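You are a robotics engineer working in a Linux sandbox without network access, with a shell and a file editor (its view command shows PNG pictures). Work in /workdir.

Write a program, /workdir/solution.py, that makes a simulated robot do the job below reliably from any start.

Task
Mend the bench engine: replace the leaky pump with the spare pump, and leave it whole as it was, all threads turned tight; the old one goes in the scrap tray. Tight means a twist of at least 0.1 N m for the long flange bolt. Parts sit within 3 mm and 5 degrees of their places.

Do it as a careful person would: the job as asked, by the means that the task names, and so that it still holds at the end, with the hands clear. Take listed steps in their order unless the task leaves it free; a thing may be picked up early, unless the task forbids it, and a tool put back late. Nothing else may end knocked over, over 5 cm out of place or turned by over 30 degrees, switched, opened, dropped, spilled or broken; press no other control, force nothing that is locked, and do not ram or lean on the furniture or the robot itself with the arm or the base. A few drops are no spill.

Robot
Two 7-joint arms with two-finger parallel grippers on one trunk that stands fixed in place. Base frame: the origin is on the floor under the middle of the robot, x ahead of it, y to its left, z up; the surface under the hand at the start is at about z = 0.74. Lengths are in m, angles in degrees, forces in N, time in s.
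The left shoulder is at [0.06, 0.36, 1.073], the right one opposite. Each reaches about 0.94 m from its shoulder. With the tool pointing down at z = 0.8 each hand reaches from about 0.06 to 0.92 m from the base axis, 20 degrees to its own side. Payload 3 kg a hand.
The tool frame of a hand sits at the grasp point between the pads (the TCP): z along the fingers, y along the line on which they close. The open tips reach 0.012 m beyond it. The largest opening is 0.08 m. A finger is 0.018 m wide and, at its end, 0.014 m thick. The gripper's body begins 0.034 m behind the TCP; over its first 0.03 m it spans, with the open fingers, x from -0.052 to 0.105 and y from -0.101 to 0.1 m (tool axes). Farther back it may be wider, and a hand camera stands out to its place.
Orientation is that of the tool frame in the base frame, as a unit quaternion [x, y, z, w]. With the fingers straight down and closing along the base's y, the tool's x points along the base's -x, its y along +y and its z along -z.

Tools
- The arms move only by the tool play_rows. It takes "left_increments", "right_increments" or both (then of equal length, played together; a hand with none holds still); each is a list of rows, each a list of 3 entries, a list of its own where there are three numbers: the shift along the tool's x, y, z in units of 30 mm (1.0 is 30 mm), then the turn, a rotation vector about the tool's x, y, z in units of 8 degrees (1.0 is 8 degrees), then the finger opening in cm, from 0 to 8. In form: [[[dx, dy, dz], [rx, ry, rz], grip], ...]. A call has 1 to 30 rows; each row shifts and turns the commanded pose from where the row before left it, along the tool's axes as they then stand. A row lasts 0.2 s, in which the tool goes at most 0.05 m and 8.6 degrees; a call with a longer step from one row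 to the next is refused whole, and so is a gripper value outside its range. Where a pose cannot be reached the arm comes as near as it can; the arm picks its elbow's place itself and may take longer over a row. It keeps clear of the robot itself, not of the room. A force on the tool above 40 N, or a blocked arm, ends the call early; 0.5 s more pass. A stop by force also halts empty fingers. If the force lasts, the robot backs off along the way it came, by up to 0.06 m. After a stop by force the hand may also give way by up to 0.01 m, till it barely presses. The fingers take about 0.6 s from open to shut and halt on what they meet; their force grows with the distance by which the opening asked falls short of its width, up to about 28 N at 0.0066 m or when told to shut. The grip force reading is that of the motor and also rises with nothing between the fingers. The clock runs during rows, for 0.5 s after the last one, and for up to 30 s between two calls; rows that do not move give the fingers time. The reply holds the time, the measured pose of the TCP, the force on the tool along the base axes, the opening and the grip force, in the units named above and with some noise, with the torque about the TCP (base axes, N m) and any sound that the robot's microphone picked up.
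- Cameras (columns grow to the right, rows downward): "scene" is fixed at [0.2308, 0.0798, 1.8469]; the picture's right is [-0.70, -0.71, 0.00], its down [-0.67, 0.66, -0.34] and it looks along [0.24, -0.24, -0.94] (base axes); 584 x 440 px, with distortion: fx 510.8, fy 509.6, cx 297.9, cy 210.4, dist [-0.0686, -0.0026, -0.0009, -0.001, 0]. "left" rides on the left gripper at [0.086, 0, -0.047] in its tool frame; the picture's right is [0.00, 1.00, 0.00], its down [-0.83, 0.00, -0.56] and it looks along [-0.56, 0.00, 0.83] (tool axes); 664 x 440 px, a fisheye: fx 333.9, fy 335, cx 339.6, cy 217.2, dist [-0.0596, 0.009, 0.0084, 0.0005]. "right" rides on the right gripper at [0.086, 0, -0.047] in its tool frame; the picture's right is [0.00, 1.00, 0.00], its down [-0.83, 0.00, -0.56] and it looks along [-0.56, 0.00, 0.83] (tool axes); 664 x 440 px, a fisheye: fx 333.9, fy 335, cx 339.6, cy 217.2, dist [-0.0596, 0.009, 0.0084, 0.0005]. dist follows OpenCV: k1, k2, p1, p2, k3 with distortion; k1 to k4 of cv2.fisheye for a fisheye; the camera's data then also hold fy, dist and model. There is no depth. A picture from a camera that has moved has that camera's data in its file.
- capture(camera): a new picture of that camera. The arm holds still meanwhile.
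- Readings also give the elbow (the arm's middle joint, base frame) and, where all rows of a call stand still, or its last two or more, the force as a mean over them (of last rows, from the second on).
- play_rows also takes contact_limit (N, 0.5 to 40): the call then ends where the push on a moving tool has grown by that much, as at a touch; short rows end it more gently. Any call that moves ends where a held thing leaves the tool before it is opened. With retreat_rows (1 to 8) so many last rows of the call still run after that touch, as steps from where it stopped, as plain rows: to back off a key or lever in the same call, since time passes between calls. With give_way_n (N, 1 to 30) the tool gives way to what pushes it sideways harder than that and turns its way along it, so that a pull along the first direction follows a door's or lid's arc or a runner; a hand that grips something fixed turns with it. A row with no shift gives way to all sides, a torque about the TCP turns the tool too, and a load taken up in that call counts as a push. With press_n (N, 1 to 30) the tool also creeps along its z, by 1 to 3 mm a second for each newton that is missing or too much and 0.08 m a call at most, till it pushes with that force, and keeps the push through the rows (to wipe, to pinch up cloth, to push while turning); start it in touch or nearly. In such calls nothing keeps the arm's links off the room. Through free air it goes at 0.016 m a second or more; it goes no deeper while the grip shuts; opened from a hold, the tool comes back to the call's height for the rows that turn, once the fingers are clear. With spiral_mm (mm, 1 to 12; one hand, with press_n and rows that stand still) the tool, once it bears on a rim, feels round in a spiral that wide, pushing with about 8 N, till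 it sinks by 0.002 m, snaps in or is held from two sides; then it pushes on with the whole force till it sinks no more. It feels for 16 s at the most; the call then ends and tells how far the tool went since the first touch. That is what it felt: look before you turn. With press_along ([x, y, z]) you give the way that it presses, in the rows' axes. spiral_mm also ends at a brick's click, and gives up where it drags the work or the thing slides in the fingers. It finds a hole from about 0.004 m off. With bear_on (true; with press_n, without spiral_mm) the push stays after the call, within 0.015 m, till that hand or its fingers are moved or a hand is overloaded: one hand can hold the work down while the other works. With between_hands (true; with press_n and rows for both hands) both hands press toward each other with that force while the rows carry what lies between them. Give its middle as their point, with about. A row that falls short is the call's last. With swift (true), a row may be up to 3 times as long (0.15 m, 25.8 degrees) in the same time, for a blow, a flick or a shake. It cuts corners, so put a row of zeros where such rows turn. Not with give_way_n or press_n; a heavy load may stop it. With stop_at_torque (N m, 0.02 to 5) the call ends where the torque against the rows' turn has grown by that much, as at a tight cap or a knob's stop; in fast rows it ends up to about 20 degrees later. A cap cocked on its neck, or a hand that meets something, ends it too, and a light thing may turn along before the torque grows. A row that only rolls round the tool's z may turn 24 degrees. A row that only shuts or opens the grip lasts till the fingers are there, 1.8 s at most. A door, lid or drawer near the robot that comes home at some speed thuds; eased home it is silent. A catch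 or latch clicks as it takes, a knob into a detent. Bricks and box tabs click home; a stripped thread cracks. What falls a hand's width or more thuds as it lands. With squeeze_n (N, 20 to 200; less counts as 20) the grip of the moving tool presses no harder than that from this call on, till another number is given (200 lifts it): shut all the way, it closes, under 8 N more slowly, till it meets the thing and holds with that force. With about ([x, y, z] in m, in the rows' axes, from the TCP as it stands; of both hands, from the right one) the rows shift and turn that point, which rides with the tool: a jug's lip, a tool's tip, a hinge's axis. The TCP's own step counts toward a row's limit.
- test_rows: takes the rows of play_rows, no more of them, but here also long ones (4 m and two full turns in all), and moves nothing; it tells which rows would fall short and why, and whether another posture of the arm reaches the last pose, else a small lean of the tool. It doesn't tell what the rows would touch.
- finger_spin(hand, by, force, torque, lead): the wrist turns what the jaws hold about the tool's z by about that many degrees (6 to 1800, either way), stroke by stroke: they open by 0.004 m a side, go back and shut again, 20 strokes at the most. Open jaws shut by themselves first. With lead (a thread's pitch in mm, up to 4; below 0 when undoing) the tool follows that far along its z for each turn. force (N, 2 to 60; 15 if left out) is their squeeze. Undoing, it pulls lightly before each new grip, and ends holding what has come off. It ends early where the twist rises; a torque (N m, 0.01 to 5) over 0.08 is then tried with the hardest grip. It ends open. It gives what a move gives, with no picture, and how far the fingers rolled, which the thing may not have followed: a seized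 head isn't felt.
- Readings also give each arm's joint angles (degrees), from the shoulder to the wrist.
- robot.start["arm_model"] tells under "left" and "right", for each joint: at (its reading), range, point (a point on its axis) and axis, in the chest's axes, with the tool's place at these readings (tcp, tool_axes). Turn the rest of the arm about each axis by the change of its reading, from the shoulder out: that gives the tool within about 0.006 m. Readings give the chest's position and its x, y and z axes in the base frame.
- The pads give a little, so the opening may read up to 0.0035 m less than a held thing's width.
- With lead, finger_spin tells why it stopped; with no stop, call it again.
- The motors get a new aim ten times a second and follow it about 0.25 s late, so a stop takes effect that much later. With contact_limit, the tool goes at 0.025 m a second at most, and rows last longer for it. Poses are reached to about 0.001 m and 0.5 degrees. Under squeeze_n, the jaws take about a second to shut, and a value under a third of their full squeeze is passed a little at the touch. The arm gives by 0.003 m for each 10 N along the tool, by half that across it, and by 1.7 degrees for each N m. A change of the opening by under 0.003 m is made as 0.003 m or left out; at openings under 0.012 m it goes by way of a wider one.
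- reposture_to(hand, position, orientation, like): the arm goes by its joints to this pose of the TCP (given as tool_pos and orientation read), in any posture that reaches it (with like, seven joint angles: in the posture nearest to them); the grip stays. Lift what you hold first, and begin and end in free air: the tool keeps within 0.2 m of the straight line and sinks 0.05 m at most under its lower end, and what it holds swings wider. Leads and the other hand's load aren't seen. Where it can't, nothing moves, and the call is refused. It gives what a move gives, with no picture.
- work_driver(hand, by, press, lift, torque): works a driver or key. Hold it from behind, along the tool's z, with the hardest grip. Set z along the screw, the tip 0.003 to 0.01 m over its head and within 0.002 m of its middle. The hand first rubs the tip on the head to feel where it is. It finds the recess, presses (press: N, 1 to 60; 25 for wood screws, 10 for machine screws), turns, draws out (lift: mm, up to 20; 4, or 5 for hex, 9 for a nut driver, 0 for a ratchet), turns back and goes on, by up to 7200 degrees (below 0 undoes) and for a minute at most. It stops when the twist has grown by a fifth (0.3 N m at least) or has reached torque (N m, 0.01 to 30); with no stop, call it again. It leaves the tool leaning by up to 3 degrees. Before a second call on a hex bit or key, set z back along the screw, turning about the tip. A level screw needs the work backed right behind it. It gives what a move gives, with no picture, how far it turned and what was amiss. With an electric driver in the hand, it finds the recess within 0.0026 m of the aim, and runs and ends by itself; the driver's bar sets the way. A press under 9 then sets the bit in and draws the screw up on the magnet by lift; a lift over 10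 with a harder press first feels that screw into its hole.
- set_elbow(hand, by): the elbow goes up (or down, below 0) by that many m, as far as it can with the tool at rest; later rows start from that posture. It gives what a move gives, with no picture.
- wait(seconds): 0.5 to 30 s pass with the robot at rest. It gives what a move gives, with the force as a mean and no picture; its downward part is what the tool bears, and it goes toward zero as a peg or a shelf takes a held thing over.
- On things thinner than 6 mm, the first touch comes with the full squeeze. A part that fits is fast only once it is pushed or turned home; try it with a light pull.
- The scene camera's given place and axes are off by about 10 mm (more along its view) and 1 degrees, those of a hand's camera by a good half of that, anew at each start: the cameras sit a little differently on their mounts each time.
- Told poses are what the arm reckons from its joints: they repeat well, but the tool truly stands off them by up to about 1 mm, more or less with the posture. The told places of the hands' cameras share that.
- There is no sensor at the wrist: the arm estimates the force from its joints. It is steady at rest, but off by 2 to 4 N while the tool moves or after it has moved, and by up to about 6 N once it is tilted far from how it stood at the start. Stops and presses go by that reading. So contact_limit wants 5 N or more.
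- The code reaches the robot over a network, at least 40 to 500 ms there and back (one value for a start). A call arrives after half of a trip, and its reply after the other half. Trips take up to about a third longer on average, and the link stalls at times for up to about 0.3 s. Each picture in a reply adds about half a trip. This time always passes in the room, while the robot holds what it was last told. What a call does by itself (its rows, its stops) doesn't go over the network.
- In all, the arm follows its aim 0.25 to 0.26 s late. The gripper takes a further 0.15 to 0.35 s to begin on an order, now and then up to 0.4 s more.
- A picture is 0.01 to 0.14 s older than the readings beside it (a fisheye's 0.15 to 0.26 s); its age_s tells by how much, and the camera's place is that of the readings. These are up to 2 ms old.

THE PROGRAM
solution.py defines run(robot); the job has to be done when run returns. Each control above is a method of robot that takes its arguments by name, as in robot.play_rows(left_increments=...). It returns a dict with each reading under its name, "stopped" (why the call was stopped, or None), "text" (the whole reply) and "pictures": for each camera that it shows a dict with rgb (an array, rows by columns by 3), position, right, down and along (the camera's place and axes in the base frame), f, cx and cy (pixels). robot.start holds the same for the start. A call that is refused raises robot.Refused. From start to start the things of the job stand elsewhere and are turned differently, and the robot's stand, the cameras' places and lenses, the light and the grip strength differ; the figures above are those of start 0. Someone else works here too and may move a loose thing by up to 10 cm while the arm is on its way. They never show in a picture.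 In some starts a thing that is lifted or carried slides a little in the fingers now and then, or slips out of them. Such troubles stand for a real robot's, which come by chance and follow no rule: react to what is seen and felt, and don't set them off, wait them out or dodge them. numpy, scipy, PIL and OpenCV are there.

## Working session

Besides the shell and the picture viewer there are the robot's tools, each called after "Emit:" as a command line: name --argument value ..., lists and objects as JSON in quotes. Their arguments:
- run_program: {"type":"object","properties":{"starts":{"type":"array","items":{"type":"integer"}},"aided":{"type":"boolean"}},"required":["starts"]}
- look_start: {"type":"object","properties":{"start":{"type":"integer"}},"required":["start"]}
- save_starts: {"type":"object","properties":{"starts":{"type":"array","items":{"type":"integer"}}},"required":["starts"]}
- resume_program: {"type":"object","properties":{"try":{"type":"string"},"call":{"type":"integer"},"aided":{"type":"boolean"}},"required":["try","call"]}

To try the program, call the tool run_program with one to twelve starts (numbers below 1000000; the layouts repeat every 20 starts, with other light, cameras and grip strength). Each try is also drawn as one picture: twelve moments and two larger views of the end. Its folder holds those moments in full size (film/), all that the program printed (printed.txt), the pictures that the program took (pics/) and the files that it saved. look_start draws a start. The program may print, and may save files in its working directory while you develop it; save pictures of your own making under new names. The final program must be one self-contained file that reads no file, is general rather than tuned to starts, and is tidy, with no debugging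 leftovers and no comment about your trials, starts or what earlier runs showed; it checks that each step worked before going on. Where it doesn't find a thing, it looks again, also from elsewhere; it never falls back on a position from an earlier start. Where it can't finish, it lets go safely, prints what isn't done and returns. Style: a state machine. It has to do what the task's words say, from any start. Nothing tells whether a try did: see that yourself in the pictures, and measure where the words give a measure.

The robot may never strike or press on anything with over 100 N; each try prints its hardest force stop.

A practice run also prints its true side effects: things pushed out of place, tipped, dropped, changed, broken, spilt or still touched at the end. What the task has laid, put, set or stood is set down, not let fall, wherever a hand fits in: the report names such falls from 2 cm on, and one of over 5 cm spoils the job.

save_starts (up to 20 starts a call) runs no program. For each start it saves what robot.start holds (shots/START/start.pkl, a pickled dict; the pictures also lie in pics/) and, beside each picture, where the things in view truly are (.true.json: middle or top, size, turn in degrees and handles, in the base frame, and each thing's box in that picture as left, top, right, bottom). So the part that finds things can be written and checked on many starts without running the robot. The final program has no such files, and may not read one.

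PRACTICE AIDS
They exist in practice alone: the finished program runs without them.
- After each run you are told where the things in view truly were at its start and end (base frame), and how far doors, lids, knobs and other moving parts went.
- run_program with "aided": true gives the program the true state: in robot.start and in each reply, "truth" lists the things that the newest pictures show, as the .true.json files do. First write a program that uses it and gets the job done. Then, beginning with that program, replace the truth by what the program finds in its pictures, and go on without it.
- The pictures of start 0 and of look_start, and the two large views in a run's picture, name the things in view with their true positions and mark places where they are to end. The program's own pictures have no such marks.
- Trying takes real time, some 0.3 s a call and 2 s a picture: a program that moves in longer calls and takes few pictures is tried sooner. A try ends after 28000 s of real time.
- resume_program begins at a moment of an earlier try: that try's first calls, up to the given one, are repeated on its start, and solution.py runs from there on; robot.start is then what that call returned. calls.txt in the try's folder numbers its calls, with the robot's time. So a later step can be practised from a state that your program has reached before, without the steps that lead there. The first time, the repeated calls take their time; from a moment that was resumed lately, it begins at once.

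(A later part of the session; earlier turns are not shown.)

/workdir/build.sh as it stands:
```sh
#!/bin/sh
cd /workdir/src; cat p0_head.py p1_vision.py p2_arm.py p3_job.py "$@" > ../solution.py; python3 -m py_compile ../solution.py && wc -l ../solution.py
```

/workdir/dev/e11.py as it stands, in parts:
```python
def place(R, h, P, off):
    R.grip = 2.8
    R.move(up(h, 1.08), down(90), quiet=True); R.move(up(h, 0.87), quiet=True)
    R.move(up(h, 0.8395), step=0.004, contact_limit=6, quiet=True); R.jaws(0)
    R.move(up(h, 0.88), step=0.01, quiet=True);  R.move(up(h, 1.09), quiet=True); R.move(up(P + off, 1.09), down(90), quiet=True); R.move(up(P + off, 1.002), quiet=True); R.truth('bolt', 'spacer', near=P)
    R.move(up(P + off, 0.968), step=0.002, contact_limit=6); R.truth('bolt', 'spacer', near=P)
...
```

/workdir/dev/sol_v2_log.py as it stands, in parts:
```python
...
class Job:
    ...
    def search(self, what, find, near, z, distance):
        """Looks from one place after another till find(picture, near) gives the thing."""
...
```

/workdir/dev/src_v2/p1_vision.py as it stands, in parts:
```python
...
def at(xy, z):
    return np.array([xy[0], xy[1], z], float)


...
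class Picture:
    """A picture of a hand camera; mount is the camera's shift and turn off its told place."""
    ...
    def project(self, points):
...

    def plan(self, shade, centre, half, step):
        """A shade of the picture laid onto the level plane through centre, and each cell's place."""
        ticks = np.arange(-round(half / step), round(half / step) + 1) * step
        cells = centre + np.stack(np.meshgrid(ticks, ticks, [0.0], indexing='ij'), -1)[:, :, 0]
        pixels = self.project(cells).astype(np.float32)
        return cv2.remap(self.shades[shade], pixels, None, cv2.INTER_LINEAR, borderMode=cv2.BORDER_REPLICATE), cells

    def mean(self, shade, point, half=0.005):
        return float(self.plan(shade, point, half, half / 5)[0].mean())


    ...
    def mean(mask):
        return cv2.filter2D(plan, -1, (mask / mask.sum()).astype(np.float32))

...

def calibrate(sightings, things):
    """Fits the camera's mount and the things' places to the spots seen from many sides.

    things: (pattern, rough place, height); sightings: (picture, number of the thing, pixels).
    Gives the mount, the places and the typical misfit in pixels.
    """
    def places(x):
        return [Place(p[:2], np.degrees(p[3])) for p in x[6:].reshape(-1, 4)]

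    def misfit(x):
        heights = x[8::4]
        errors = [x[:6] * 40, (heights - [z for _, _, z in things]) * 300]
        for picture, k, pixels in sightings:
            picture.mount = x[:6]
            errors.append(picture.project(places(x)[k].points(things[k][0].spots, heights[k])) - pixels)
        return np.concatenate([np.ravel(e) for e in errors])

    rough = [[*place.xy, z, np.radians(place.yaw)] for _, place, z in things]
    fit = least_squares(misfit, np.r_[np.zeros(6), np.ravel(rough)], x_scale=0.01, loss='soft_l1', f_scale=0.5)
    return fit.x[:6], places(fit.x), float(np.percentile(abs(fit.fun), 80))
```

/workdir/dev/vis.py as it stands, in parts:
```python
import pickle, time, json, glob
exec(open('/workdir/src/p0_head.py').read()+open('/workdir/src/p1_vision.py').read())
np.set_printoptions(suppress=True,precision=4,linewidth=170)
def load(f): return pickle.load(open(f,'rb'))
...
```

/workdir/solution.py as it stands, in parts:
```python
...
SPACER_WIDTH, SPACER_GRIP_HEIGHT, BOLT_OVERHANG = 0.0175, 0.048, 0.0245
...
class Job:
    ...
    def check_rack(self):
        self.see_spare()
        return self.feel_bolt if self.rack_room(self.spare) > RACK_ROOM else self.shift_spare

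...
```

Emit:
run_program --starts '[203,206,223,226,243,246,263,266,283,286,303,306]' --aided true

```text
start 203: the program ran to its end; ended at 567 s after 360 calls; force stops 0; side effects: none; picture: runs/025_start203/film.png
truly, at the start (base frame, m): spare pump middle [0.613, -0.451, 0.808], turned -150.0 degrees; spacer middle [0.514, 0.015, 0.945], turned -90.0 degrees; spacer middle [0.514, -0.135, 0.945], turned -90.0 degrees; spacer middle [0.664, -0.06, 0.945], turned -90.0 degrees; long flange bolt middle [0.514, 0.015, 0.939], turned -90.0 degrees; long flange bolt middle [0.514, -0.135, 0.939], turned -90.0 degrees; long flange bolt middle [0.664, -0.06, 0.939], turned -90.0 degrees; leaky pump middle [0.58, -0.06, 0.963], turned -90.0 degrees; swap scrap top [0.605, 0.225, 0.756], turned -90.0 degrees; bench engine middle [0.61, -0.06, 0.846], turned -90.0 degrees
truly, at the end (base frame, m): spare pump middle [0.613, -0.451, 0.808], turned -150.0 degrees; spacer middle [0.514, 0.015, 0.945], turned -90.0 degrees; spacer middle [0.514, -0.135, 0.945], turned -90.0 degrees; spacer middle [0.663, -0.06, 0.945], turned -86.0 degrees; long flange bolt middle [0.514, 0.015, 0.939], turned -90.0 degrees; long flange bolt middle [0.514, -0.135, 0.939], turned -90.0 degrees; long flange bolt middle [0.664, -0.06, 0.946], turned 151.0 degrees; leaky pump middle [0.58, -0.06, 0.963], turned -90.0 degrees; swap scrap top [0.605, 0.225, 0.756], turned -90.0 degrees; bench engine middle [0.61, -0.06, 0.846], turned -90.0 degrees; engine board middle [0.605, -0.06, 0.766], turned -90.0 degrees; pump change leaflet middle [0.943, -0.039, 0.873], turned -95.0 degrees; scrap tray middle [0.605, 0.225, 0.767], turned -90.0 degrees
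['1:4.1', '2:lost@lift', '4:3.8', '5:lost@lift', '6:lost@lift', '7:lost@lift', '8:lost@lift', '9:lost@lift', '10:lost@lift', '12:4.0', '13:lost@lift', '14:lost@lift', '15:lost@lift', '16:lost@lift', '18:4.1', '19:lost@lift', '20:lost@lift', '22:4.6', '23:lost@lift']

start 206: the program ran to its end; ended at 564 s after 378 calls; force stops 0; side effects: none; picture: runs/025_start206/film.png
truly, at the start (base frame, m): spare pump middle [0.612, -0.512, 0.808], turned -170.0 degrees; spacer middle [0.514, -0.035, 0.945], turned -90.0 degrees; spacer middle [0.514, -0.185, 0.945], turned -90.0 degrees; spacer middle [0.664, -0.11, 0.945], turned -90.0 degrees; long flange bolt middle [0.514, -0.035, 0.939], turned -90.0 degrees; long flange bolt middle [0.514, -0.185, 0.939], turned -90.0 degrees; long flange bolt middle [0.664, -0.11, 0.939], turned -90.0 degrees; leaky pump middle [0.58, -0.11, 0.963], turned -90.0 degrees; swap scrap top [0.605, 0.175, 0.756], turned -90.0 degrees
truly, at the end (base frame, m): spare pump middle [0.612, -0.512, 0.808], turned -170.0 degrees; spacer middle [0.514, -0.035, 0.945], turned -90.0 degrees; spacer middle [0.514, -0.185, 0.945], turned -90.0 degrees; spacer middle [0.479, -0.325, 0.814], turned -157.0 degrees; long flange bolt middle [0.514, -0.035, 0.939], turned -90.0 degrees; long flange bolt middle [0.514, -0.185, 0.939], turned -90.0 degrees; long flange bolt middle [0.479, -0.325, 0.808], turned 69.0 degrees; leaky pump middle [0.58, -0.11, 0.963], turned -90.0 degrees; swap scrap top [0.605, 0.175, 0.756], turned -90.0 degrees; bench engine middle [0.61, -0.11, 0.846], turned -90.0 degrees; engine board middle [0.605, -0.11, 0.766], turned -90.0 degrees
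['1:4.3', '2:lost@lift', '4:4.5', '5:lost@lift', '7:4.1', '8:lost@lift', '10:3.7', '11:lost@lift', '13:4.3', '14:lost@lift', '15:lost@lift', '16:lost@lift', '17:lost@lift', '19:4.4', '20:lost@lift', '21:lost@lift', '22:lost@lift']

start 223: the program ran to its end; ended at 573 s after 371 calls; force stops 0; side effects: none; picture: runs/025_start223/film.png
truly, at the start (base frame, m): spare pump middle [0.613, -0.451, 0.808], turned -150.0 degrees; spacer middle [0.514, 0.015, 0.945], turned -90.0 degrees; spacer middle [0.514, -0.135, 0.945], turned -90.0 degrees; spacer middle [0.664, -0.06, 0.945], turned -90.0 degrees; long flange bolt middle [0.514, 0.015, 0.939], turned -90.0 degrees; long flange bolt middle [0.514, -0.135, 0.939], turned -90.0 degrees; long flange bolt middle [0.664, -0.06, 0.939], turned -90.0 degrees; leaky pump middle [0.58, -0.06, 0.963], turned -90.0 degrees; swap scrap top [0.605, 0.225, 0.756], turned -90.0 degrees; bench engine middle [0.61, -0.06, 0.846], turned -90.0 degrees; scrap tray middle [0.605, 0.225, 0.767], turned -90.0 degrees
truly, at the end (base frame, m): spare pump middle [0.613, -0.451, 0.808], turned -150.0 degrees; spacer middle [0.515, 0.015, 0.945], turned -90.0 degrees; spacer middle [0.515, -0.135, 0.945], turned -90.0 degrees; spacer middle [0.664, -0.06, 0.945], turned -94.0 degrees; long flange bolt middle [0.515, 0.015, 0.939], turned -90.0 degrees; long flange bolt middle [0.515, -0.135, 0.939], turned -90.0 degrees; long flange bolt middle [0.665, -0.06, 0.946], turned 153.0 degrees; leaky pump middle [0.58, -0.06, 0.963], turned -90.0 degrees; swap scrap top [0.605, 0.225, 0.756], turned -90.0 degrees; bench engine middle [0.611, -0.06, 0.846], turned -90.0 degrees; engine board middle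 [0.605, -0.06, 0.766], turned -90.0 degrees; pump change leaflet middle [0.943, -0.038, 0.873], turned -95.0 degrees; scrap tray middle [0.605, 0.225, 0.767], turned -90.0 degrees
['1:3.4', '2:lost@lift', '4:3.1', '5:lost@lift', '6:lost@lift', '7:lost@lift', '9:3.9', '10:lost@lift', '12:3.0', '13:lost@lift', '15:3.4', '16:lost@lift', '17:lost@lift', '18:lost@lift', '20:4.2', '21:lost@lift', '22:lost@lift', '23:lost@lift']

start 226: the program ran to its end; ended at 524 s after 365 calls; force stops 0; side effects: none; picture: runs/025_start226/film.png
truly, at the start (base frame, m): spare pump middle [0.612, -0.513, 0.808], turned -170.0 degrees; spacer middle [0.514, -0.035, 0.945], turned -90.0 degrees; spacer middle [0.514, -0.185, 0.945], turned -90.0 degrees; spacer middle [0.664, -0.11, 0.945], turned -90.0 degrees; long flange bolt middle [0.514, -0.035, 0.939], turned -90.0 degrees; long flange bolt middle [0.514, -0.185, 0.939], turned -90.0 degrees; long flange bolt middle [0.664, -0.11, 0.939], turned -90.0 degrees; leaky pump middle [0.58, -0.11, 0.963], turned -90.0 degrees; swap scrap top [0.605, 0.175, 0.756], turned -90.0 degrees; bench engine middle [0.61, -0.11, 0.846], turned -90.0 degrees; scrap tray middle [0.605, 0.175, 0.767], turned -90.0 degrees
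truly, at the end (base frame, m): spare pump middle [0.612, -0.513, 0.808], turned -170.0 degrees; spacer middle [0.515, -0.035, 0.945], turned -90.0 degrees; spacer middle [0.515, -0.185, 0.945], turned -90.0 degrees; spacer middle [0.664, -0.11, 0.945], turned -77.0 degrees; long flange bolt middle [0.514, -0.035, 0.939], turned -90.0 degrees; long flange bolt middle [0.515, -0.185, 0.939], turned -90.0 degrees; long flange bolt middle [0.665, -0.11, 0.946], turned 147.0 degrees; leaky pump middle [0.58, -0.11, 0.963], turned -90.0 degrees; swap scrap top [0.605, 0.175, 0.756], turned -90.0 degrees; bench engine middle [0.611, -0.11, 0.846], turned -90.0 degrees; engine board middle [0.605, -0.11, 0.766], turned -90.0 degrees; pump change leaflet middle [0.924, -0.112, 0.873], turned -77.0 degrees; scrap tray middle [0.605, 0.175, 0.767], turned -90.0 degrees
['1:3.4', '2:lost@lift', '3:lost@lift', '4:lost@lift', '5:lost@lift', '7:3.1', '8:lost@lift', '10:3.0', '11:lost@lift', '13:2.9', '14:lost@lift', '15:lost@lift', '16:lost@lift', '17:lost@lift', '18:lost@lift', '19:lost@lift', '20:lost@lift', '21:lost@lift', '22:lost@lift', '23:lost@lift']

start 243: the program ran to its end; ended at 586 s after 382 calls; force stops 0; side effects: none; picture: runs/025_start243/film.png
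truly, at the start (base frame, m): spare pump middle [0.613, -0.451, 0.808], turned -150.0 degrees; spacer middle [0.514, 0.015, 0.945], turned -90.0 degrees; spacer middle [0.514, -0.135, 0.945], turned -90.0 degrees; spacer middle [0.664, -0.06, 0.945], turned -90.0 degrees; long flange bolt middle [0.514, 0.015, 0.939], turned -90.0 degrees; long flange bolt middle [0.514, -0.135, 0.939], turned -90.0 degrees; long flange bolt middle [0.664, -0.06, 0.939], turned -90.0 degrees; leaky pump middle [0.58, -0.06, 0.963], turned -90.0 degrees; swap scrap top [0.605, 0.225, 0.756], turned -90.0 degrees; bench engine middle [0.61, -0.06, 0.846], turned -90.0 degrees; scrap tray middle [0.605, 0.225, 0.767], turned -90.0 degrees; engine board middle [0.605, -0.06, 0.766], turned -90.0 degrees
truly, at the end (base frame, m): spare pump middle [0.613, -0.451, 0.808], turned -150.0 degrees; spacer middle [0.514, 0.015, 0.945], turned -90.0 degrees; spacer middle [0.514, -0.135, 0.945], turned -90.0 degrees; spacer middle [0.665, -0.06, 0.945], turned -88.0 degrees; long flange bolt middle [0.514, 0.015, 0.939], turned -90.0 degrees; long flange bolt middle [0.514, -0.135, 0.939], turned -90.0 degrees; long flange bolt middle [0.664, -0.059, 0.946], turned 157.0 degrees; leaky pump middle [0.58, -0.059, 0.963], turned -90.0 degrees; swap scrap top [0.605, 0.225, 0.756], turned -90.0 degrees; bench engine middle [0.61, -0.059, 0.846], turned -90.0 degrees; engine board middle [0.605, -0.06, 0.766], turned -90.0 degrees; pump change leaflet middle [0.943, -0.038, 0.873], turned -95.0 degrees; scrap tray middle [0.605, 0.225, 0.767], turned -90.0 degrees
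['1:3.6', '2:lost@lift', '4:4.1', '5:lost@lift', '7:3.6', '8:lost@lift', '10:2.9', '11:lost@lift', '12:8.5', '13:3.7', '14:lost@lift', '15:lost@lift', '17:3.2', '18:lost@lift', '19:lost@lift', '20:lost@lift', '21:lost@lift', '23:3.6']

start 246: the program ran to its end; ended at 650 s after 369 calls; force stops 0; side effects: none; picture: runs/025_start246/film.png
truly, at the start (base frame, m): spare pump middle [0.612, -0.513, 0.808], turned -170.0 degrees; spacer middle [0.514, -0.035, 0.945], turned -90.0 degrees; spacer middle [0.514, -0.185, 0.945], turned -90.0 degrees; spacer middle [0.664, -0.11, 0.945], turned -90.0 degrees; long flange bolt middle [0.514, -0.035, 0.939], turned -90.0 degrees; long flange bolt middle [0.514, -0.185, 0.939], turned -90.0 degrees; long flange bolt middle [0.664, -0.11, 0.939], turned -90.0 degrees; leaky pump middle [0.58, -0.11, 0.963], turned -90.0 degrees; swap scrap top [0.605, 0.175, 0.756], turned -90.0 degrees; bench engine middle [0.61, -0.11, 0.846], turned -90.0 degrees
truly, at the end (base frame, m): spare pump middle [0.612, -0.512, 0.808], turned -170.0 degrees; spacer middle [0.514, -0.035, 0.945], turned -90.0 degrees; spacer middle [0.515, -0.185, 0.945], turned -90.0 degrees; spacer middle [0.664, -0.11, 0.945], turned -87.0 degrees; long flange bolt middle [0.514, -0.035, 0.939], turned -90.0 degrees; long flange bolt middle [0.515, -0.185, 0.939], turned -90.0 degrees; long flange bolt middle [0.664, -0.109, 0.946], turned 151.0 degrees; leaky pump middle [0.58, -0.11, 0.963], turned -90.0 degrees; swap scrap top [0.605, 0.175, 0.756], turned -90.0 degrees; bench engine middle [0.611, -0.11, 0.846], turned -90.0 degrees; engine board middle [0.605, -0.11, 0.766], turned -90.0 degrees; pump change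 leaflet middle [0.924, -0.112, 0.873], turned -77.0 degrees; scrap tray middle [0.605, 0.175, 0.767], turned -90.0 degrees
['1:4.1', '2:lost@lift', '3:lost@lift', '4:lost@lift', '6:2.9', '7:lost@lift', '9:3.6', '10:lost@lift', '12:3.5', '13:lost@lift', '14:lost@lift', '16:2.7', '17:lost@lift', '19:3.1', '20:lost@lift', '22:3.0', '23:lost@lift']

start 263: the program ran to its end; ended at 534 s after 370 calls; force stops 0; side effects: none; picture: runs/025_start263/film.png
truly, at the start (base frame, m): spare pump middle [0.613, -0.451, 0.808], turned -150.0 degrees; spacer middle [0.514, 0.015, 0.945], turned -90.0 degrees; spacer middle [0.514, -0.135, 0.945], turned -90.0 degrees; spacer middle [0.664, -0.06, 0.945], turned -90.0 degrees; long flange bolt middle [0.514, 0.015, 0.939], turned -90.0 degrees; long flange bolt middle [0.514, -0.135, 0.939], turned -90.0 degrees; long flange bolt middle [0.664, -0.06, 0.939], turned -90.0 degrees; leaky pump middle [0.58, -0.06, 0.963], turned -90.0 degrees; swap scrap top [0.605, 0.225, 0.756], turned -90.0 degrees; scrap tray middle [0.605, 0.225, 0.767], turned -90.0 degrees; bench engine middle [0.61, -0.06, 0.846], turned -90.0 degrees
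truly, at the end (base frame, m): spare pump middle [0.613, -0.451, 0.808], turned -150.0 degrees; spacer middle [0.514, 0.015, 0.945], turned -90.0 degrees; spacer middle [0.514, -0.135, 0.945], turned -90.0 degrees; spacer middle [0.664, -0.059, 0.945], turned -113.0 degrees; long flange bolt middle [0.514, 0.015, 0.939], turned -90.0 degrees; long flange bolt middle [0.514, -0.135, 0.939], turned -90.0 degrees; long flange bolt middle [0.664, -0.059, 0.946], turned 123.0 degrees; leaky pump middle [0.58, -0.06, 0.963], turned -90.0 degrees; swap scrap top [0.605, 0.225, 0.756], turned -90.0 degrees; bench engine middle [0.61, -0.06, 0.846], turned -90.0 degrees; engine board middle [0.605, -0.06, 0.766], turned -90.0 degrees; pump change leaflet middle [0.943, -0.039, 0.873], turned -95.0 degrees; scrap tray middle [0.605, 0.225, 0.767], turned -90.0 degrees
['1:3.9', '2:lost@lift', '4:4.0', '5:lost@lift', '6:lost@lift', '7:18.3', '8:4.1', '9:lost@lift', '10:lost@lift', '12:3.6', '13:lost@lift', '14:lost@lift', '15:lost@lift', '16:lost@lift', '18:3.5', '19:lost@lift', '20:lost@lift', '21:lost@lift', '22:lost@lift', '23:lost@lift']

start 266: the program ran to its end; ended at 706 s after 373 calls; force stops 0; side effects: none; picture: runs/025_start266/film.png
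truly, at the start (base frame, m): spare pump middle [0.612, -0.513, 0.808], turned -170.0 degrees; spacer middle [0.514, -0.035, 0.945], turned -90.0 degrees; spacer middle [0.514, -0.185, 0.945], turned -90.0 degrees; spacer middle [0.664, -0.11, 0.945], turned -90.0 degrees; long flange bolt middle [0.514, -0.035, 0.939], turned -90.0 degrees; long flange bolt middle [0.514, -0.185, 0.939], turned -90.0 degrees; long flange bolt middle [0.664, -0.11, 0.939], turned -90.0 degrees; leaky pump middle [0.58, -0.11, 0.963], turned -90.0 degrees; swap scrap top [0.605, 0.175, 0.756], turned -90.0 degrees; bench engine middle [0.61, -0.11, 0.846], turned -90.0 degrees; scrap tray middle [0.605, 0.175, 0.767], turned -90.0 degrees
truly, at the end (base frame, m): spare pump middle [0.612, -0.512, 0.808], turned -170.0 degrees; spacer middle [0.514, -0.035, 0.945], turned -90.0 degrees; spacer middle [0.514, -0.185, 0.945], turned -90.0 degrees; spacer middle [0.663, -0.109, 0.945], turned -89.0 degrees; long flange bolt middle [0.514, -0.035, 0.939], turned -90.0 degrees; long flange bolt middle [0.514, -0.185, 0.939], turned -90.0 degrees; long flange bolt middle [0.664, -0.109, 0.946], turned 141.0 degrees; leaky pump middle [0.58, -0.11, 0.963], turned -90.0 degrees; swap scrap top [0.605, 0.175, 0.756], turned -90.0 degrees; bench engine middle [0.61, -0.11, 0.846], turned -90.0 degrees; engine board middle [0.605, -0.11, 0.766], turned -90.0 degrees; pump change leaflet middle [0.924, -0.112, 0.873], turned -77.0 degrees; scrap tray middle [0.605, 0.175, 0.767], turned -90.0 degrees
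['1:3.5', '2:lost@lift', '4:3.5', '5:lost@lift', '7:3.4', '8:lost@lift', '10:2.4', '11:lost@lift', '13:3.3', '14:lost@lift', '16:3.4', '17:lost@lift', '18:lost@lift', '19:lost@lift', '21:3.4', '22:lost@lift', '23:lost@lift']

start 283: the program ran to its end; ended at 540 s after 370 calls; force stops 0; side effects: none; picture: runs/025_start283/film.png
truly, at the start (base frame, m): spare pump middle [0.613, -0.451, 0.808], turned -150.0 degrees; spacer middle [0.514, 0.015, 0.945], turned -90.0 degrees; spacer middle [0.514, -0.135, 0.945], turned -90.0 degrees; spacer middle [0.664, -0.06, 0.945], turned -90.0 degrees; long flange bolt middle [0.514, 0.015, 0.939], turned -90.0 degrees; long flange bolt middle [0.514, -0.135, 0.939], turned -90.0 degrees; long flange bolt middle [0.664, -0.06, 0.939], turned -90.0 degrees; leaky pump middle [0.58, -0.06, 0.963], turned -90.0 degrees; swap scrap top [0.605, 0.225, 0.756], turned -90.0 degrees; bench engine middle [0.61, -0.06, 0.846], turned -90.0 degrees
truly, at the end (base frame, m): spare pump middle [0.613, -0.451, 0.808], turned -150.0 degrees; spacer middle [0.514, 0.015, 0.945], turned -90.0 degrees; spacer middle [0.514, -0.135, 0.945], turned -90.0 degrees; spacer middle [0.48, -0.274, 0.814], turned -169.0 degrees; long flange bolt middle [0.514, 0.015, 0.939], turned -90.0 degrees; long flange bolt middle [0.514, -0.135, 0.939], turned -90.0 degrees; long flange bolt middle [0.481, -0.274, 0.808], turned 58.0 degrees; leaky pump middle [0.58, -0.06, 0.963], turned -90.0 degrees; swap scrap top [0.605, 0.225, 0.756], turned -90.0 degrees; bench engine middle [0.61, -0.06, 0.846], turned -90.0 degrees; engine board middle [0.605, -0.06, 0.766], turned -90.0 degrees; dish middle [0.61, -0.185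, 0.561], turned -180.0 degrees; mat middle [0.695, -0.38, 0.535], turned -180.0 degrees
['1:2.3', '2:lost@lift', '3:lost@lift', '4:lost@lift', '5:lost@lift', '6:lost@lift', '8:2.6', '9:lost@lift', '10:10.0', '11:2.4', '12:lost@lift', '14:2.7', '15:lost@lift', '16:lost@lift', '17:lost@lift', '18:lost@lift', '20:2.5', '21:lost@lift', '22:lost@lift']

start 286: the program ran to its end; ended at 560 s after 380 calls; force stops 0; side effects: none; picture: runs/025_start286/film.png
truly, at the start (base frame, m): spare pump middle [0.612, -0.512, 0.808], turned -170.0 degrees; spacer middle [0.514, -0.035, 0.945], turned -90.0 degrees; spacer middle [0.514, -0.185, 0.945], turned -90.0 degrees; spacer middle [0.664, -0.11, 0.945], turned -90.0 degrees; long flange bolt middle [0.514, -0.035, 0.939], turned -90.0 degrees; long flange bolt middle [0.514, -0.185, 0.939], turned -90.0 degrees; long flange bolt middle [0.664, -0.11, 0.939], turned -90.0 degrees; leaky pump middle [0.58, -0.11, 0.963], turned -90.0 degrees; swap scrap top [0.605, 0.175, 0.756], turned -90.0 degrees; bench engine middle [0.61, -0.11, 0.846], turned -90.0 degrees; scrap tray middle [0.605, 0.175, 0.767], turned -90.0 degrees; engine board middle [0.605, -0.11, 0.766], turned -90.0 degrees
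truly, at the end (base frame, m): spare pump middle [0.612, -0.512, 0.808], turned -170.0 degrees; spacer middle [0.514, -0.035, 0.945], turned -90.0 degrees; spacer middle [0.514, -0.185, 0.945], turned -90.0 degrees; spacer middle [0.48, -0.324, 0.814], turned -158.0 degrees; long flange bolt middle [0.514, -0.035, 0.939], turned -90.0 degrees; long flange bolt middle [0.514, -0.185, 0.939], turned -90.0 degrees; long flange bolt middle [0.48, -0.324, 0.808], turned 81.0 degrees; leaky pump middle [0.58, -0.11, 0.963], turned -90.0 degrees; swap scrap top [0.605, 0.175, 0.756], turned -90.0 degrees; bench engine middle [0.61, -0.11, 0.846], turned -90.0 degrees; engine board middle [0.605, -0.11, 0.766], turned -90.0 degrees
['1:3.4', '2:lost@lift', '4:3.6', '5:lost@lift', '7:3.9', '8:lost@lift', '9:lost@lift', '10:lost@lift', '11:lost@lift', '13:3.7', '14:lost@lift', '15:lost@lift', '17:4.1', '18:lost@lift', '20:27.7', '21:lost@lift', '22:lost@lift']

start 303: the program ran to its end; ended at 548 s after 347 calls; force stops 0; side effects: none; picture: runs/025_start303/film.png
truly, at the start (base frame, m): spare pump middle [0.613, -0.451, 0.808], turned -150.0 degrees; spacer middle [0.514, 0.015, 0.945], turned -90.0 degrees; spacer middle [0.514, -0.135, 0.945], turned -90.0 degrees; spacer middle [0.664, -0.06, 0.945], turned -90.0 degrees; long flange bolt middle [0.514, 0.015, 0.939], turned -90.0 degrees; long flange bolt middle [0.514, -0.135, 0.939], turned -90.0 degrees; long flange bolt middle [0.664, -0.06, 0.939], turned -90.0 degrees; leaky pump middle [0.58, -0.06, 0.963], turned -90.0 degrees; swap scrap top [0.605, 0.225, 0.756], turned -90.0 degrees; bench engine middle [0.61, -0.06, 0.846], turned -90.0 degrees
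truly, at the end (base frame, m): spare pump middle [0.613, -0.451, 0.808], turned -150.0 degrees; spacer middle [0.514, 0.015, 0.945], turned -90.0 degrees; spacer middle [0.515, -0.135, 0.945], turned -90.0 degrees; spacer middle [0.664, -0.06, 0.945], turned -83.0 degrees; long flange bolt middle [0.514, 0.015, 0.939], turned -90.0 degrees; long flange bolt middle [0.515, -0.135, 0.939], turned -90.0 degrees; long flange bolt middle [0.665, -0.059, 0.946], turned 135.0 degrees; leaky pump middle [0.58, -0.059, 0.963], turned -90.0 degrees; swap scrap top [0.605, 0.225, 0.756], turned -90.0 degrees; bench engine middle [0.611, -0.059, 0.846], turned -90.0 degrees; engine board middle [0.605, -0.06, 0.766], turned -90.0 degrees; pump change leaflet middle [0.943, -0.039, 0.873], turned -95.0 degrees; scrap tray middle [0.605, 0.225, 0.767], turned -90.0 degrees
['1:3.7', '2:lost@lift', '3:lost@lift', '4:lost@lift', '6:3.3', '7:lost@lift', '8:lost@lift', '9:lost@lift', '10:lost@lift', '11:lost@lift', '12:lost@lift', '13:lost@lift', '14:lost@lift', '15:lost@lift', '16:lost@lift', '17:lost@lift', '18:lost@lift', '19:lost@lift', '20:lost@lift', '21:lost@lift', '22:lost@lift', '23:lost@lift']

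start 306: the program ran to its end; ended at 642 s after 372 calls; force stops 0; side effects: none; picture: runs/025_start306/film.png
truly, at the start (base frame, m): spare pump middle [0.612, -0.513, 0.808], turned -170.0 degrees; spacer middle [0.514, -0.035, 0.945], turned -90.0 degrees; spacer middle [0.514, -0.185, 0.945], turned -90.0 degrees; spacer middle [0.664, -0.11, 0.945], turned -90.0 degrees; long flange bolt middle [0.514, -0.035, 0.939], turned -90.0 degrees; long flange bolt middle [0.514, -0.185, 0.939], turned -90.0 degrees; long flange bolt middle [0.664, -0.11, 0.939], turned -90.0 degrees; leaky pump middle [0.58, -0.11, 0.963], turned -90.0 degrees; swap scrap top [0.605, 0.175, 0.756], turned -90.0 degrees; bench engine middle [0.61, -0.11, 0.846], turned -90.0 degrees; scrap tray middle [0.605, 0.175, 0.767], turned -90.0 degrees
truly, at the end (base frame, m): spare pump middle [0.612, -0.512, 0.808], turned -170.0 degrees; spacer middle [0.514, -0.035, 0.945], turned -90.0 degrees; spacer middle [0.515, -0.185, 0.945], turned -90.0 degrees; spacer middle [0.664, -0.11, 0.945], turned -90.0 degrees; long flange bolt middle [0.514, -0.035, 0.939], turned -90.0 degrees; long flange bolt middle [0.515, -0.185, 0.939], turned -90.0 degrees; long flange bolt middle [0.664, -0.11, 0.946], turned 148.0 degrees; leaky pump middle [0.58, -0.11, 0.963], turned -90.0 degrees; swap scrap top [0.605, 0.175, 0.756], turned -90.0 degrees; bench engine middle [0.61, -0.11, 0.846], turned -90.0 degrees; engine board middle [0.605, -0.11, 0.766], turned -90.0 degrees; pump change leaflet middle [0.924, -0.112, 0.873], turned -77.0 degrees; scrap tray middle [0.605, 0.175, 0.767], turned -90.0 degrees
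['1:3.6', '2:lost@lift', '3:lost@lift', '4:lost@lift', '5:lost@lift', '6:lost@lift', '8:3.9', '9:lost@lift', '11:3.8', '12:lost@lift', '14:4.0', '15:lost@lift', '17:3.5', '18:lost@lift', '20:4.0', '21:lost@lift', '22:lost@lift', '23:lost@lift']
```

```bash
cd /workdir; cut -c1-170 runs/025_start263/log.txt | head -32; echo; grep -E "^(12|10|20) " runs/025_start243/log.txt runs/025_start283/log.txt runs/025_start286/log.txt | cut -c1-190; python3 - <<'E'
import glob,re
for d in sorted(glob.glob('/workdir/runs/025*')):
    out=[]
    for l in open(d+'/log.txt'):
        m=re.search(r"'spac', (-?\d+)",l)
        if m and ' down ' not in l and 'False' not in l and not -6<=int(m.group(1))<=-2: out.append(l.split()[0]+l.split()[1][0]+':'+m.group(1))
    print(d[-3:],out)
E
```

```text
0 lift True [ 0.6637 -0.0601  0.9922] 0.0177 0.0177 [('spac', -6, 1), ('long', -13, 1)] 
0 over True [ 0.4803 -0.2749  0.8772] 0.0177 [('spac', -6, 0), ('long', -13, 0)] 
0 down 0.1 [('spac', -7, 0), ('long', -12, 0)]
1 lift True [ 0.4795 -0.2754  0.8657] 0.0177 0.0177 [('spac', -3, 0), ('long', -9, 0)] 
1 over True [ 0.6635 -0.0596  1.0078] 0.0177 [('spac', -3, 0), ('long', -9, 0)] 
1 down 3.9 [('spac', -7, 0), ('long', -6, 0)]
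2 lift False [ 0.6636 -0.0601  0.9591] 0.0177 0.0177 [('spac', -6, 0), ('long', -13, 0)] stopped in row 6 (right hand): the force on the tool changed
3 lift True [ 0.6638 -0.0597  0.9944] 0.0177 0.0177 [('spac', -6, 0), ('long', -13, 0)] 
3 over True [ 0.4799 -0.2748  0.877 ] 0.0177 [('spac', -6, 1), ('long', -13, 1)] 
3 down 0.0 [('spac', -7, 0), ('long', -13, 1)]
4 lift True [ 0.4793 -0.2749  0.8661] 0.0177 0.0177 [('spac', -2, 1), ('long', -9, 1)] 
4 over True [ 0.6634 -0.0607  1.0079] 0.0177 [('spac', -2, 0), ('long', -9, 0)] 
4 down 4.0 [('spac', -7, 0), ('long', -6, 0)]
5 lift False [ 0.6636 -0.0601  0.9591] 0.0177 0.0177 [('spac', -6, 0), ('long', -13, 0)] stopped in row 7 (right hand): the force on the tool changed
6 lift False [ 0.6642 -0.0602  0.9591] 0.0177 0.0177 [('spac', -6, 1), ('long', -13, 0)] stopped in row 7 (right hand): the force on the tool changed
7 lift True [ 0.6636 -0.0601  0.9915] 0.0177 0.017 [('spac', -26, 0), ('long', -33, 0)] 
7 over True [ 0.4793 -0.2757  0.8771] 0.017 [('spac', -25, 0), ('long', -32, 0)] 
7 down 18.3 [('spac', -25, 0), ('long', -31, 0)]
8 lift True [ 0.4796 -0.2752  0.8663] 0.0173 0.0173 [('spac', -2, 0), ('long', -9, 0)] 
8 over True [ 0.6644 -0.0599  1.0086] 0.017 [('spac', -3, 0), ('long', -10, 0)] 
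8 down 4.1 [('spac', -7, 0), ('long', -6, 0)]
9 lift False [ 0.6632 -0.0601  0.9592] 0.017 0.0165 [('spac', -6, 0), ('long', -13, 0)] stopped in row 7 (right hand): the force on the tool changed
10 lift False [ 0.6632 -0.0599  0.9596] 0.0165 0.0165 [('spac', -7, 0), ('long', -14, 0)] stopped in row 7 (right hand): the force on the tool changed
11 lift True [ 0.6639 -0.0606  0.9922] 0.0165 0.0165 [('spac', -6, 1), ('long', -13, 1)] 
11 over True [ 0.4796 -0.2752  0.8776] 0.0165 [('spac', -6, 0), ('long', -13, 0)] 
11 down 0.3 [('spac', -7, 0), ('long', -12, 0)]
12 lift True [ 0.48   -0.2759  0.8662] 0.0165 0.0165 [('spac', -2, 1), ('long', -9, 1)] 
12 over True [ 0.6636 -0.0595  1.0082] 0.0165 [('spac', -2, 0), ('long', -9, 0)] 
12 down 3.6 [('spac', -7, 0), ('long', -6, 0)]
13 lift False [ 0.6638 -0.0603  0.9589] 0.0165 0.0165 [('spac', -6, 0), ('long', -13, 0)] stopped in row 7 (right hand): the force on the tool changed
14 lift False [ 0.6638 -0.06    0.9589] 0.0165 0.0165 [('spac', -6, 0), ('long', -13, 0)] stopped in row 6 (right hand): the force on the tool changed
15 lift False [ 0.6644 -0.0597  0.9591] 0.0165 0.0165 [('spac', -6, 1), ('long', -13, 0)] stopped in row 7 (right hand): the force on the tool changed

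runs/025_start243/log.txt:10 lift True [ 0.4798 -0.2755  0.8661] 0.0176 0.0176 [('spac', -3, 0), ('long', -9, 0)] 
runs/025_start243/log.txt:10 over True [ 0.664  -0.0596  1.0089] 0.0176 [('spac', -3, 0), ('long', -9, 0)] 
runs/025_start243/log.txt:10 down 2.9 [('spac', -6, 0), ('long', -5, 0)]
runs/025_start243/log.txt:12 lift True [ 0.6637 -0.0602  0.9931] 0.0176 0.0176 [('spac', -14, 0), ('long', -20, 0)] 
runs/025_start243/log.txt:12 over True [ 0.4799 -0.2754  0.8776] 0.0176 [('spac', -14, 0), ('long', -21, 0)] 
runs/025_start243/log.txt:12 down 8.5 [('spac', -14, 0), ('long', -20, 1)]
runs/025_start243/log.txt:20 lift False [ 0.6642 -0.0597  0.9581] 0.0176 0.0176 [('spac', -6, 1), ('long', -12, 0)] stopped in row 6 (right hand): the force on the tool changed
runs/025_start283/log.txt:10 lift True [ 0.6636 -0.0599  0.9941] 0.0176 0.0176 [('spac', -14, 0), ('long', -21, 0)] 
runs/025_start283/log.txt:10 over True [ 0.4798 -0.2754  0.8767] 0.0176 [('spac', -15, 0), ('long', -21, 0)] 
runs/025_start283/log.txt:10 down 10.0 [('spac', -15, 0), ('long', -21, 0)]
runs/025_start283/log.txt:12 lift False [ 0.6634 -0.0597  0.9584] 0.0176 0.0176 [('spac', -5, 0), ('long', -12, 0)] stopped in row 7 (right hand): the force on the tool changed
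runs/025_start283/log.txt:20 lift True [ 0.4798 -0.2754  0.8656] 0.0176 0.0176 [('spac', -3, 0), ('long', -9, 0)] 
runs/025_start283/log.txt:20 over True [ 0.6633 -0.0598  1.0082] 0.0176 [('spac', -2, 0), ('long', -8, 0)] 
runs/025_start283/log.txt:20 down 2.5 [('spac', -6, 0), ('long', -5, 0)]
runs/025_start286/log.txt:10 lift False [ 0.6645 -0.1096  0.9584] 0.0175 0.0175 [('spac', -5, 1), ('long', -12, 0)] stopped in row 7 (right hand): the force on the tool changed
runs/025_start286/log.txt:12 lift True [ 0.6631 -0.1098  0.9932] 0.0175 0.0175 [('spac', -6, 1), ('long', -13, 1)] 
runs/025_start286/log.txt:12 over True [ 0.4795 -0.3247  0.8779] 0.0175 [('spac', -6, 1), ('long', -13, 1)] 
runs/025_start286/log.txt:12 down 0.3 [('spac', -6, 0), ('long', -12, 0)]
runs/025_start286/log.txt:20 lift True [ 0.4797 -0.325   0.8661] 0.0175 0.0164 [('spac', -24, 1), ('long', -31, 1)] 
runs/025_start286/log.txt:20 over True [ 0.6641 -0.1108  1.0081] 0.0164 [('spac', -24, 1), ('long', -31, 0)] 
runs/025_start286/log.txt:20 down 27.7 [('spac', -31, 0), ('long', -30, 0)]
203 ['0l:-7', '11o:-7', '17o:-7', '21l:-7']
206 ['0o:-7', '9l:-7', '18l:-7']
223 ['1l:-1', '9l:-1']
226 []
243 ['12l:-14', '12o:-14']
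246 []
263 ['7l:-26', '7o:-25']
266 ['7o:-1']
283 ['10l:-14', '10o:-15']
286 ['19l:-7', '20l:-24', '20o:-24']
303 []
306 ['10o:-7']
```

```bash
cd /workdir; ls runs/023_start108/pics | head -100 | tr '\n' ' '; python3 - <<'E'
import json,glob
for f in sorted(glob.glob('/workdir/runs/023_start108/pics/*right.json')):
    d=json.load(open(f)); print(f[-14:], [round(x,3) for x in d['position']], end=' | ')
E
```

```text
000_left.json 000_left.png 000_right.json 000_right.png 000_scene.json 000_scene.png 005_right.json 005_right.png 008_right.json 008_right.png 012_right.json 012_right.png 016_right.json 016_right.png 019_right.json 019_right.png 023_right.json 023_right.png 026_right.json 026_right.png 030_right.json 030_right.png 031_right.json 031_right.png 035_right.json 035_right.png 039_right.json 039_right.png 094_right.json 094_right.png 105_right.json 105_right.png 109_right.json 109_right.png 132_right.json 132_right.png 139_right.json 139_right.png 149_right.json 149_right.png 156_right.json 156_right.png 161_right.json 161_right.png 164_right.json 164_right.png 205_right.json 205_right.png 213_right.json 213_right.png 223_right.json 223_right.png 230_right.json 230_right.png 234_right.json 234_right.png 237_right.json 237_right.png 279_right.json 279_right.png 286_right.json 286_right.png 293_right.json 293_right.png 300_right.json 300_right.png 305_right.json 305_right.png 317_right.json 317_right.png 328_right.json 328_right.png 331_right.json 331_right.png 334_right.json 334_right.png 339_right.json 339_right.png 346_right.json 346_right.png 354_right.json 354_right.png 358_right.json 358_right.png 368_right.json 368_right.png 375_right.json 375_right.png 382_right.json 382_right.png 398_right.json 398_right.png 409_right.json 409_right.png 417_right.json 417_right.png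 424_right.json 424_right.png 440_right.json 440_right.png 000_right.json [0.337, -0.35, 1.271] | 005_right.json [0.407, -0.001, 1.276] | 008_right.json [0.428, -0.119, 1.202] | 012_right.json [0.51, -0.2, 1.202] | 016_right.json [0.567, -0.119, 1.147] | 019_right.json [0.51, -0.208, 1.152] | 023_right.json [0.367, -0.339, 1.146] | 026_right.json [0.311, -0.331, 1.146] | 030_right.json [0.391, 0.04, 1.147] | 031_right.json [0.391, 0.04, 1.147] | 035_right.json [0.434, -0.439, 1.148] | 039_right.json [0.433, -0.111, 1.203] | 094_right.json [0.466, -0.27, 1.05] | 105_right.json [0.464, -0.27, 1.062] | 109_right.json [0.434, -0.11, 1.203] | 132_right.json [0.464, -0.27, 1.051] | 139_right.json [0.466, -0.27, 1.067] | 149_right.json [0.432, -0.366, 0.886] | 156_right.json [0.432, -0.366, 0.911] | 161_right.json [0.414, -0.445, 1.147] | 164_right.json [0.432, -0.109, 1.202] | 205_right.json [0.615, -0.195, 1.05] | 213_right.json [0.7, -0.108, 1.067] | 223_right.json [0.432, -0.411, 0.887] | 230_right.json [0.432, -0.411, 0.912] | 234_right.json [0.416, -0.446, 1.147] | 237_right.json [0.432, -0.108, 1.202] | 279_right.json [0.465, -0.12, 1.05] | 286_right.json [0.464, -0.12, 1.066] | 293_right.json [0.432, -0.456, 0.895] | 300_right.json [0.432, -0.456, 0.911] | 305_right.json [0.432, -0.11, 1.203] | 317_right.json [0.401, -0.11, 1.163] | 328_right.json [0.432, 0.049, 1.147] | 331_right.json [0.401, -0.11, 1.163] | 334_right.json [0.416, -0.446, 1.146] | 339_right.json [0.465, -0.491, 0.963] | 346_right.json [0.465, -0.491, 0.96] | 354_right.json [0.6, -0.108, 1.1] | 358_right.json [0.434, -0.11, 1.202] | 368_right.json [0.432, -0.456, 0.936] | 375_right.json [0.464, -0.121, 1.018] | 382_right.json [0.464, -0.12, 1.05] | 398_right.json [0.464, -0.12, 1.048] | 409_right.json [0.432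, -0.411, 0.934] | 417_right.json [0.7, -0.108, 1.016] | 424_right.json [0.7, -0.109, 1.05] | 440_right.json [0.614, -0.194, 1.048] | 451_right.json [0.432, -0.366, 0.936] | 459_right.json [0.465, -0.27, 1.019] | 466_right.json [0.466, -0.27, 1.05] | 483_right.json [0.465, -0.27, 1.048] | 528_right.json [0.465, -0.27, 1.043] | 574_right.json [0.614, -0.195, 1.043] | 625_right.json [0.464, -0.12, 1.043] | 
```

```bash
cd /workdir; python3 - <<'E'
from PIL import Image, ImageDraw
ids=['139','213','286','368','409','451','375','149']
W,H=300,330
M=Image.new('RGB',(W*4,H*2))
for k,i in enumerate(ids):
    im=Image.open(f'runs/023_start108/pics/{i}_right.png').crop((190,110,490,440)); ImageDraw.Draw(im).text((4,4),i,fill='yellow'); M.paste(im,(k%4*W,k//4*H))
M.save('/tmp/m.png')
E
```

```text
(no output)
```

View /tmp/m.png

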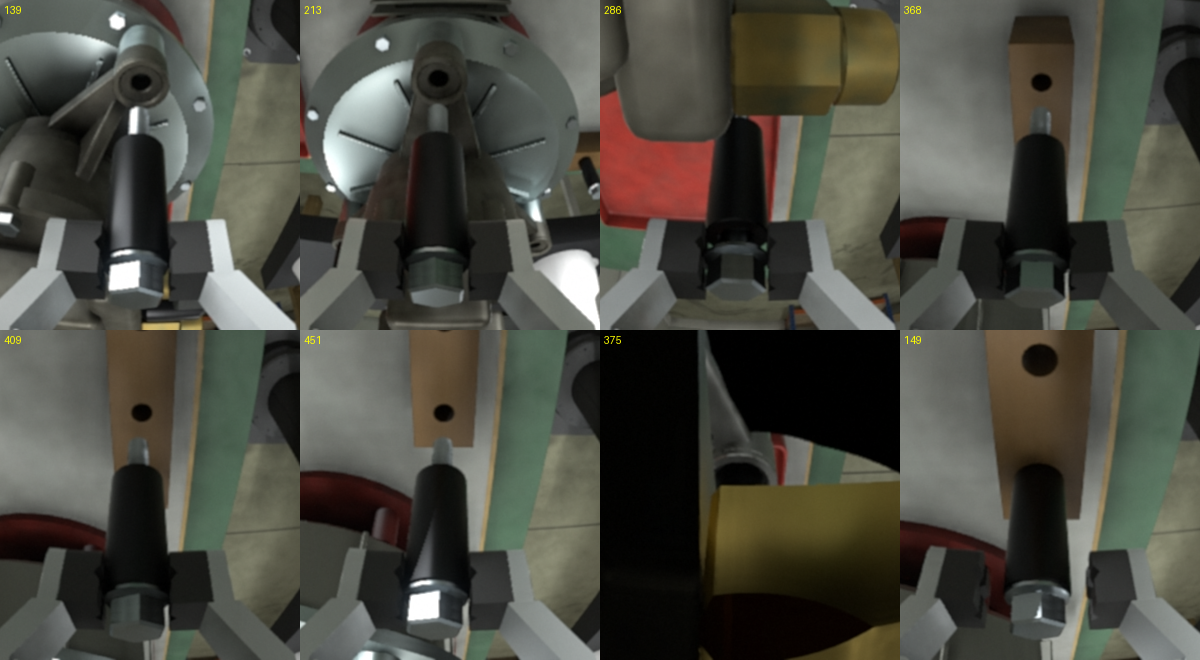

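```bash
cd /workdir; python3 - <<'E'
s=open('src/p1_vision.py').read()
a=s.index("    def plan(self, shade"); b=s.index("    def mean(self")
s=s[:a]+'''    def sample(self, shade, points):
        pixels = self.project(points).astype(np.float32)
        return cv2.remap(self.shades[shade], pixels, None, cv2.INTER_LINEAR, borderMode=cv2.BORDER_REPLICATE)

    def plan(self, shade, centre, half, step):
        """A shade of the picture laid onto the level plane through centre, and each cell's place."""
        ticks = np.arange(-round(half / step), round(half / step) + 1) * step
        cells = centre + np.stack(np.meshgrid(ticks, ticks, [0.0], indexing='ij'), -1)[:, :, 0]
        return self.sample(shade, cells), cells

'''+s[b:]
s=s.replace('''def calibrate(''','''def spacer_length_below(picture, grip):
    """How far the black spacer in the fingers reaches down from the grip."""
    toward = at(picture.data['position'] - grip, 0)
    toward /= np.linalg.norm(toward)
    drops, offsets = np.arange(0.03, 0.075, 0.0005), np.linspace(-0.0025, 0.0025, 7)
    line = grip + toward * SPACER_WIDTH / 2 - drops[:, None] * [0, 0, 1]
    dark = picture.sample('dark', line[:, None] + offsets[:, None] * np.cross(toward, [0, 0, 1])).mean(1)
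    edge = np.convolve(dark, [-1] * 5 + [0] + [1] * 5, 'valid') / 5
    return drops[5 + np.argmax(edge > 0.6 * edge.max()) + 1], edge.max()


def calibrate(''')
open('src/p1_vision.py','w').write(s)
E
./build.sh; cat > dev/t11.py <<'E'
import sys,glob,json,re,numpy as np
sys.path.insert(0,'/workdir')
from PIL import Image
import solution as S
CAM=np.column_stack([[0,1,0],[-0.83,0,-0.56],[-0.56,0,0.83]]); u,_,vt=np.linalg.svd(CAM); CAM=u@vt
def load(f,mount):
    d=json.load(open(f)); d['rgb']=np.array(Image.open(f[:-4]+'png').convert('RGB')); d.setdefault('f',d.get('fx'))
    P=S.Picture(d,mount); T=P.told_axes@CAM.T
    return P,np.array(d['position'])-T@S.CAMERA_ON_TOOL
if __name__=='__main__':
  for d in sorted(glob.glob('/workdir/runs/02[23]*')):
    L=open(d+'/log.txt').read()
    m=np.array(re.search(r'survey -> check_rack.*?\)\) \[(.*?)\]',L).group(1).split(),float)
    out=[]
    for f in sorted(glob.glob(d+'/pics/*right.json')):
        z=json.load(open(f))['position'][2]
        if not(0.918<z<0.94 or 1.051<z<1.07): continue
        P,g=load(f,m)
        if abs(g[2]-0.889)<0.0025 or abs(g[2]-1.0197)<0.0025:
            l,e=S.spacer_length_below(P,g); out.append(f'{f[-14:-11]}:{l*1000:.1f}/{e:.2f}')
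    print(d[-3:],' '.join(out))
E
python3 dev/t11.py
```

```text
914 ../solution.py
t11 122:47.0/1.15 192:46.5/0.93 265:44.0/0.73 348:47.0/1.24 394:47.0/1.70 434:47.5/1.44
t13 179:47.5/0.77 260:46.5/1.39
t14 123:47.0/0.99 197:47.0/0.83 275:47.0/1.38 361:48.0/1.16 404:46.0/1.22 447:46.5/1.33
t17 106:46.0/1.18 176:47.0/0.74 251:37.5/0.73 332:47.0/1.14 379:46.0/1.19 418:45.0/1.17
t18 131:46.5/0.95 202:47.5/0.90 275:46.0/1.11 360:45.5/1.13 406:48.0/1.14 446:47.0/1.25
rt4 130:47.5/0.94 201:47.0/0.78 281:47.5/1.17 362:47.5/1.14 404:46.5/1.05 447:47.5/1.07
100 101:48.0/0.95 175:49.0/1.02 251:42.5/0.64 335:47.0/1.13 376:48.0/1.18 419:48.0/1.22
102 098:47.5/0.61 196:47.0/0.85 270:46.5/1.21 354:46.0/1.12 397:46.5/1.18 439:46.5/0.71
103 104:46.5/1.18 175:46.0/0.83 252:46.0/0.67 331:45.5/1.09 374:46.0/1.38 415:46.0/1.36
105 097:46.0/1.11 169:47.0/0.74 245:46.0/1.11 325:47.0/1.09 366:46.5/1.04 409:46.5/1.09
106 104:47.0/1.33 173:47.5/0.84 249:47.0/1.23 328:46.5/1.12 371:48.0/1.26 415:47.0/1.45
108 139:46.5/1.12 213:47.5/0.80 286:55.0/0.92 368:46.5/1.00 409:46.0/1.04 451:46.5/1.05
109 104:46.5/0.92 174:46.5/0.66 255:46.0/0.93 336:46.5/1.12 376:47.0/1.04 419:45.0/1.22
110 103:45.5/1.27 175:47.0/0.79 253:45.0/1.34 338:58.0/0.10 343:47.0/1.12 392:46.5/1.15 435:45.5/1.43
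112 101:47.5/0.89 174:47.0/0.91 248:42.0/0.55 327:46.0/1.04 372:46.5/1.09 413:47.0/1.18
116 106:47.0/0.76 176:47.0/0.73 247:46.5/0.76 332:47.0/0.99 376:46.5/1.01 416:47.5/1.11
119 103:47.0/1.27 176:48.0/0.72 252:46.5/1.20 334:46.5/1.10 376:47.5/1.12 416:47.0/1.45
133 175:46.5/0.86 249:46.5/0.70
```

```bash
cd /workdir; python3 - <<'E'
from PIL import Image, ImageDraw
ids=[('022_start17','251'),('023_start100','251'),('023_start112','248'),('022_start11','265'),('023_start102','098'),('023_start110','338')]
W,H=200,300
M=Image.new('RGB',(W*6,H))
for k,(r,i) in enumerate(ids):
    im=Image.open(f'runs/{r}/pics/{i}_right.png').crop((240,140,440,440)); ImageDraw.Draw(im).text((4,4),r[-3:]+' '+i,fill='yellow'); M.paste(im,(k*W,0))
M.save('/tmp/m.png')
E
```

```text
(no output)
```

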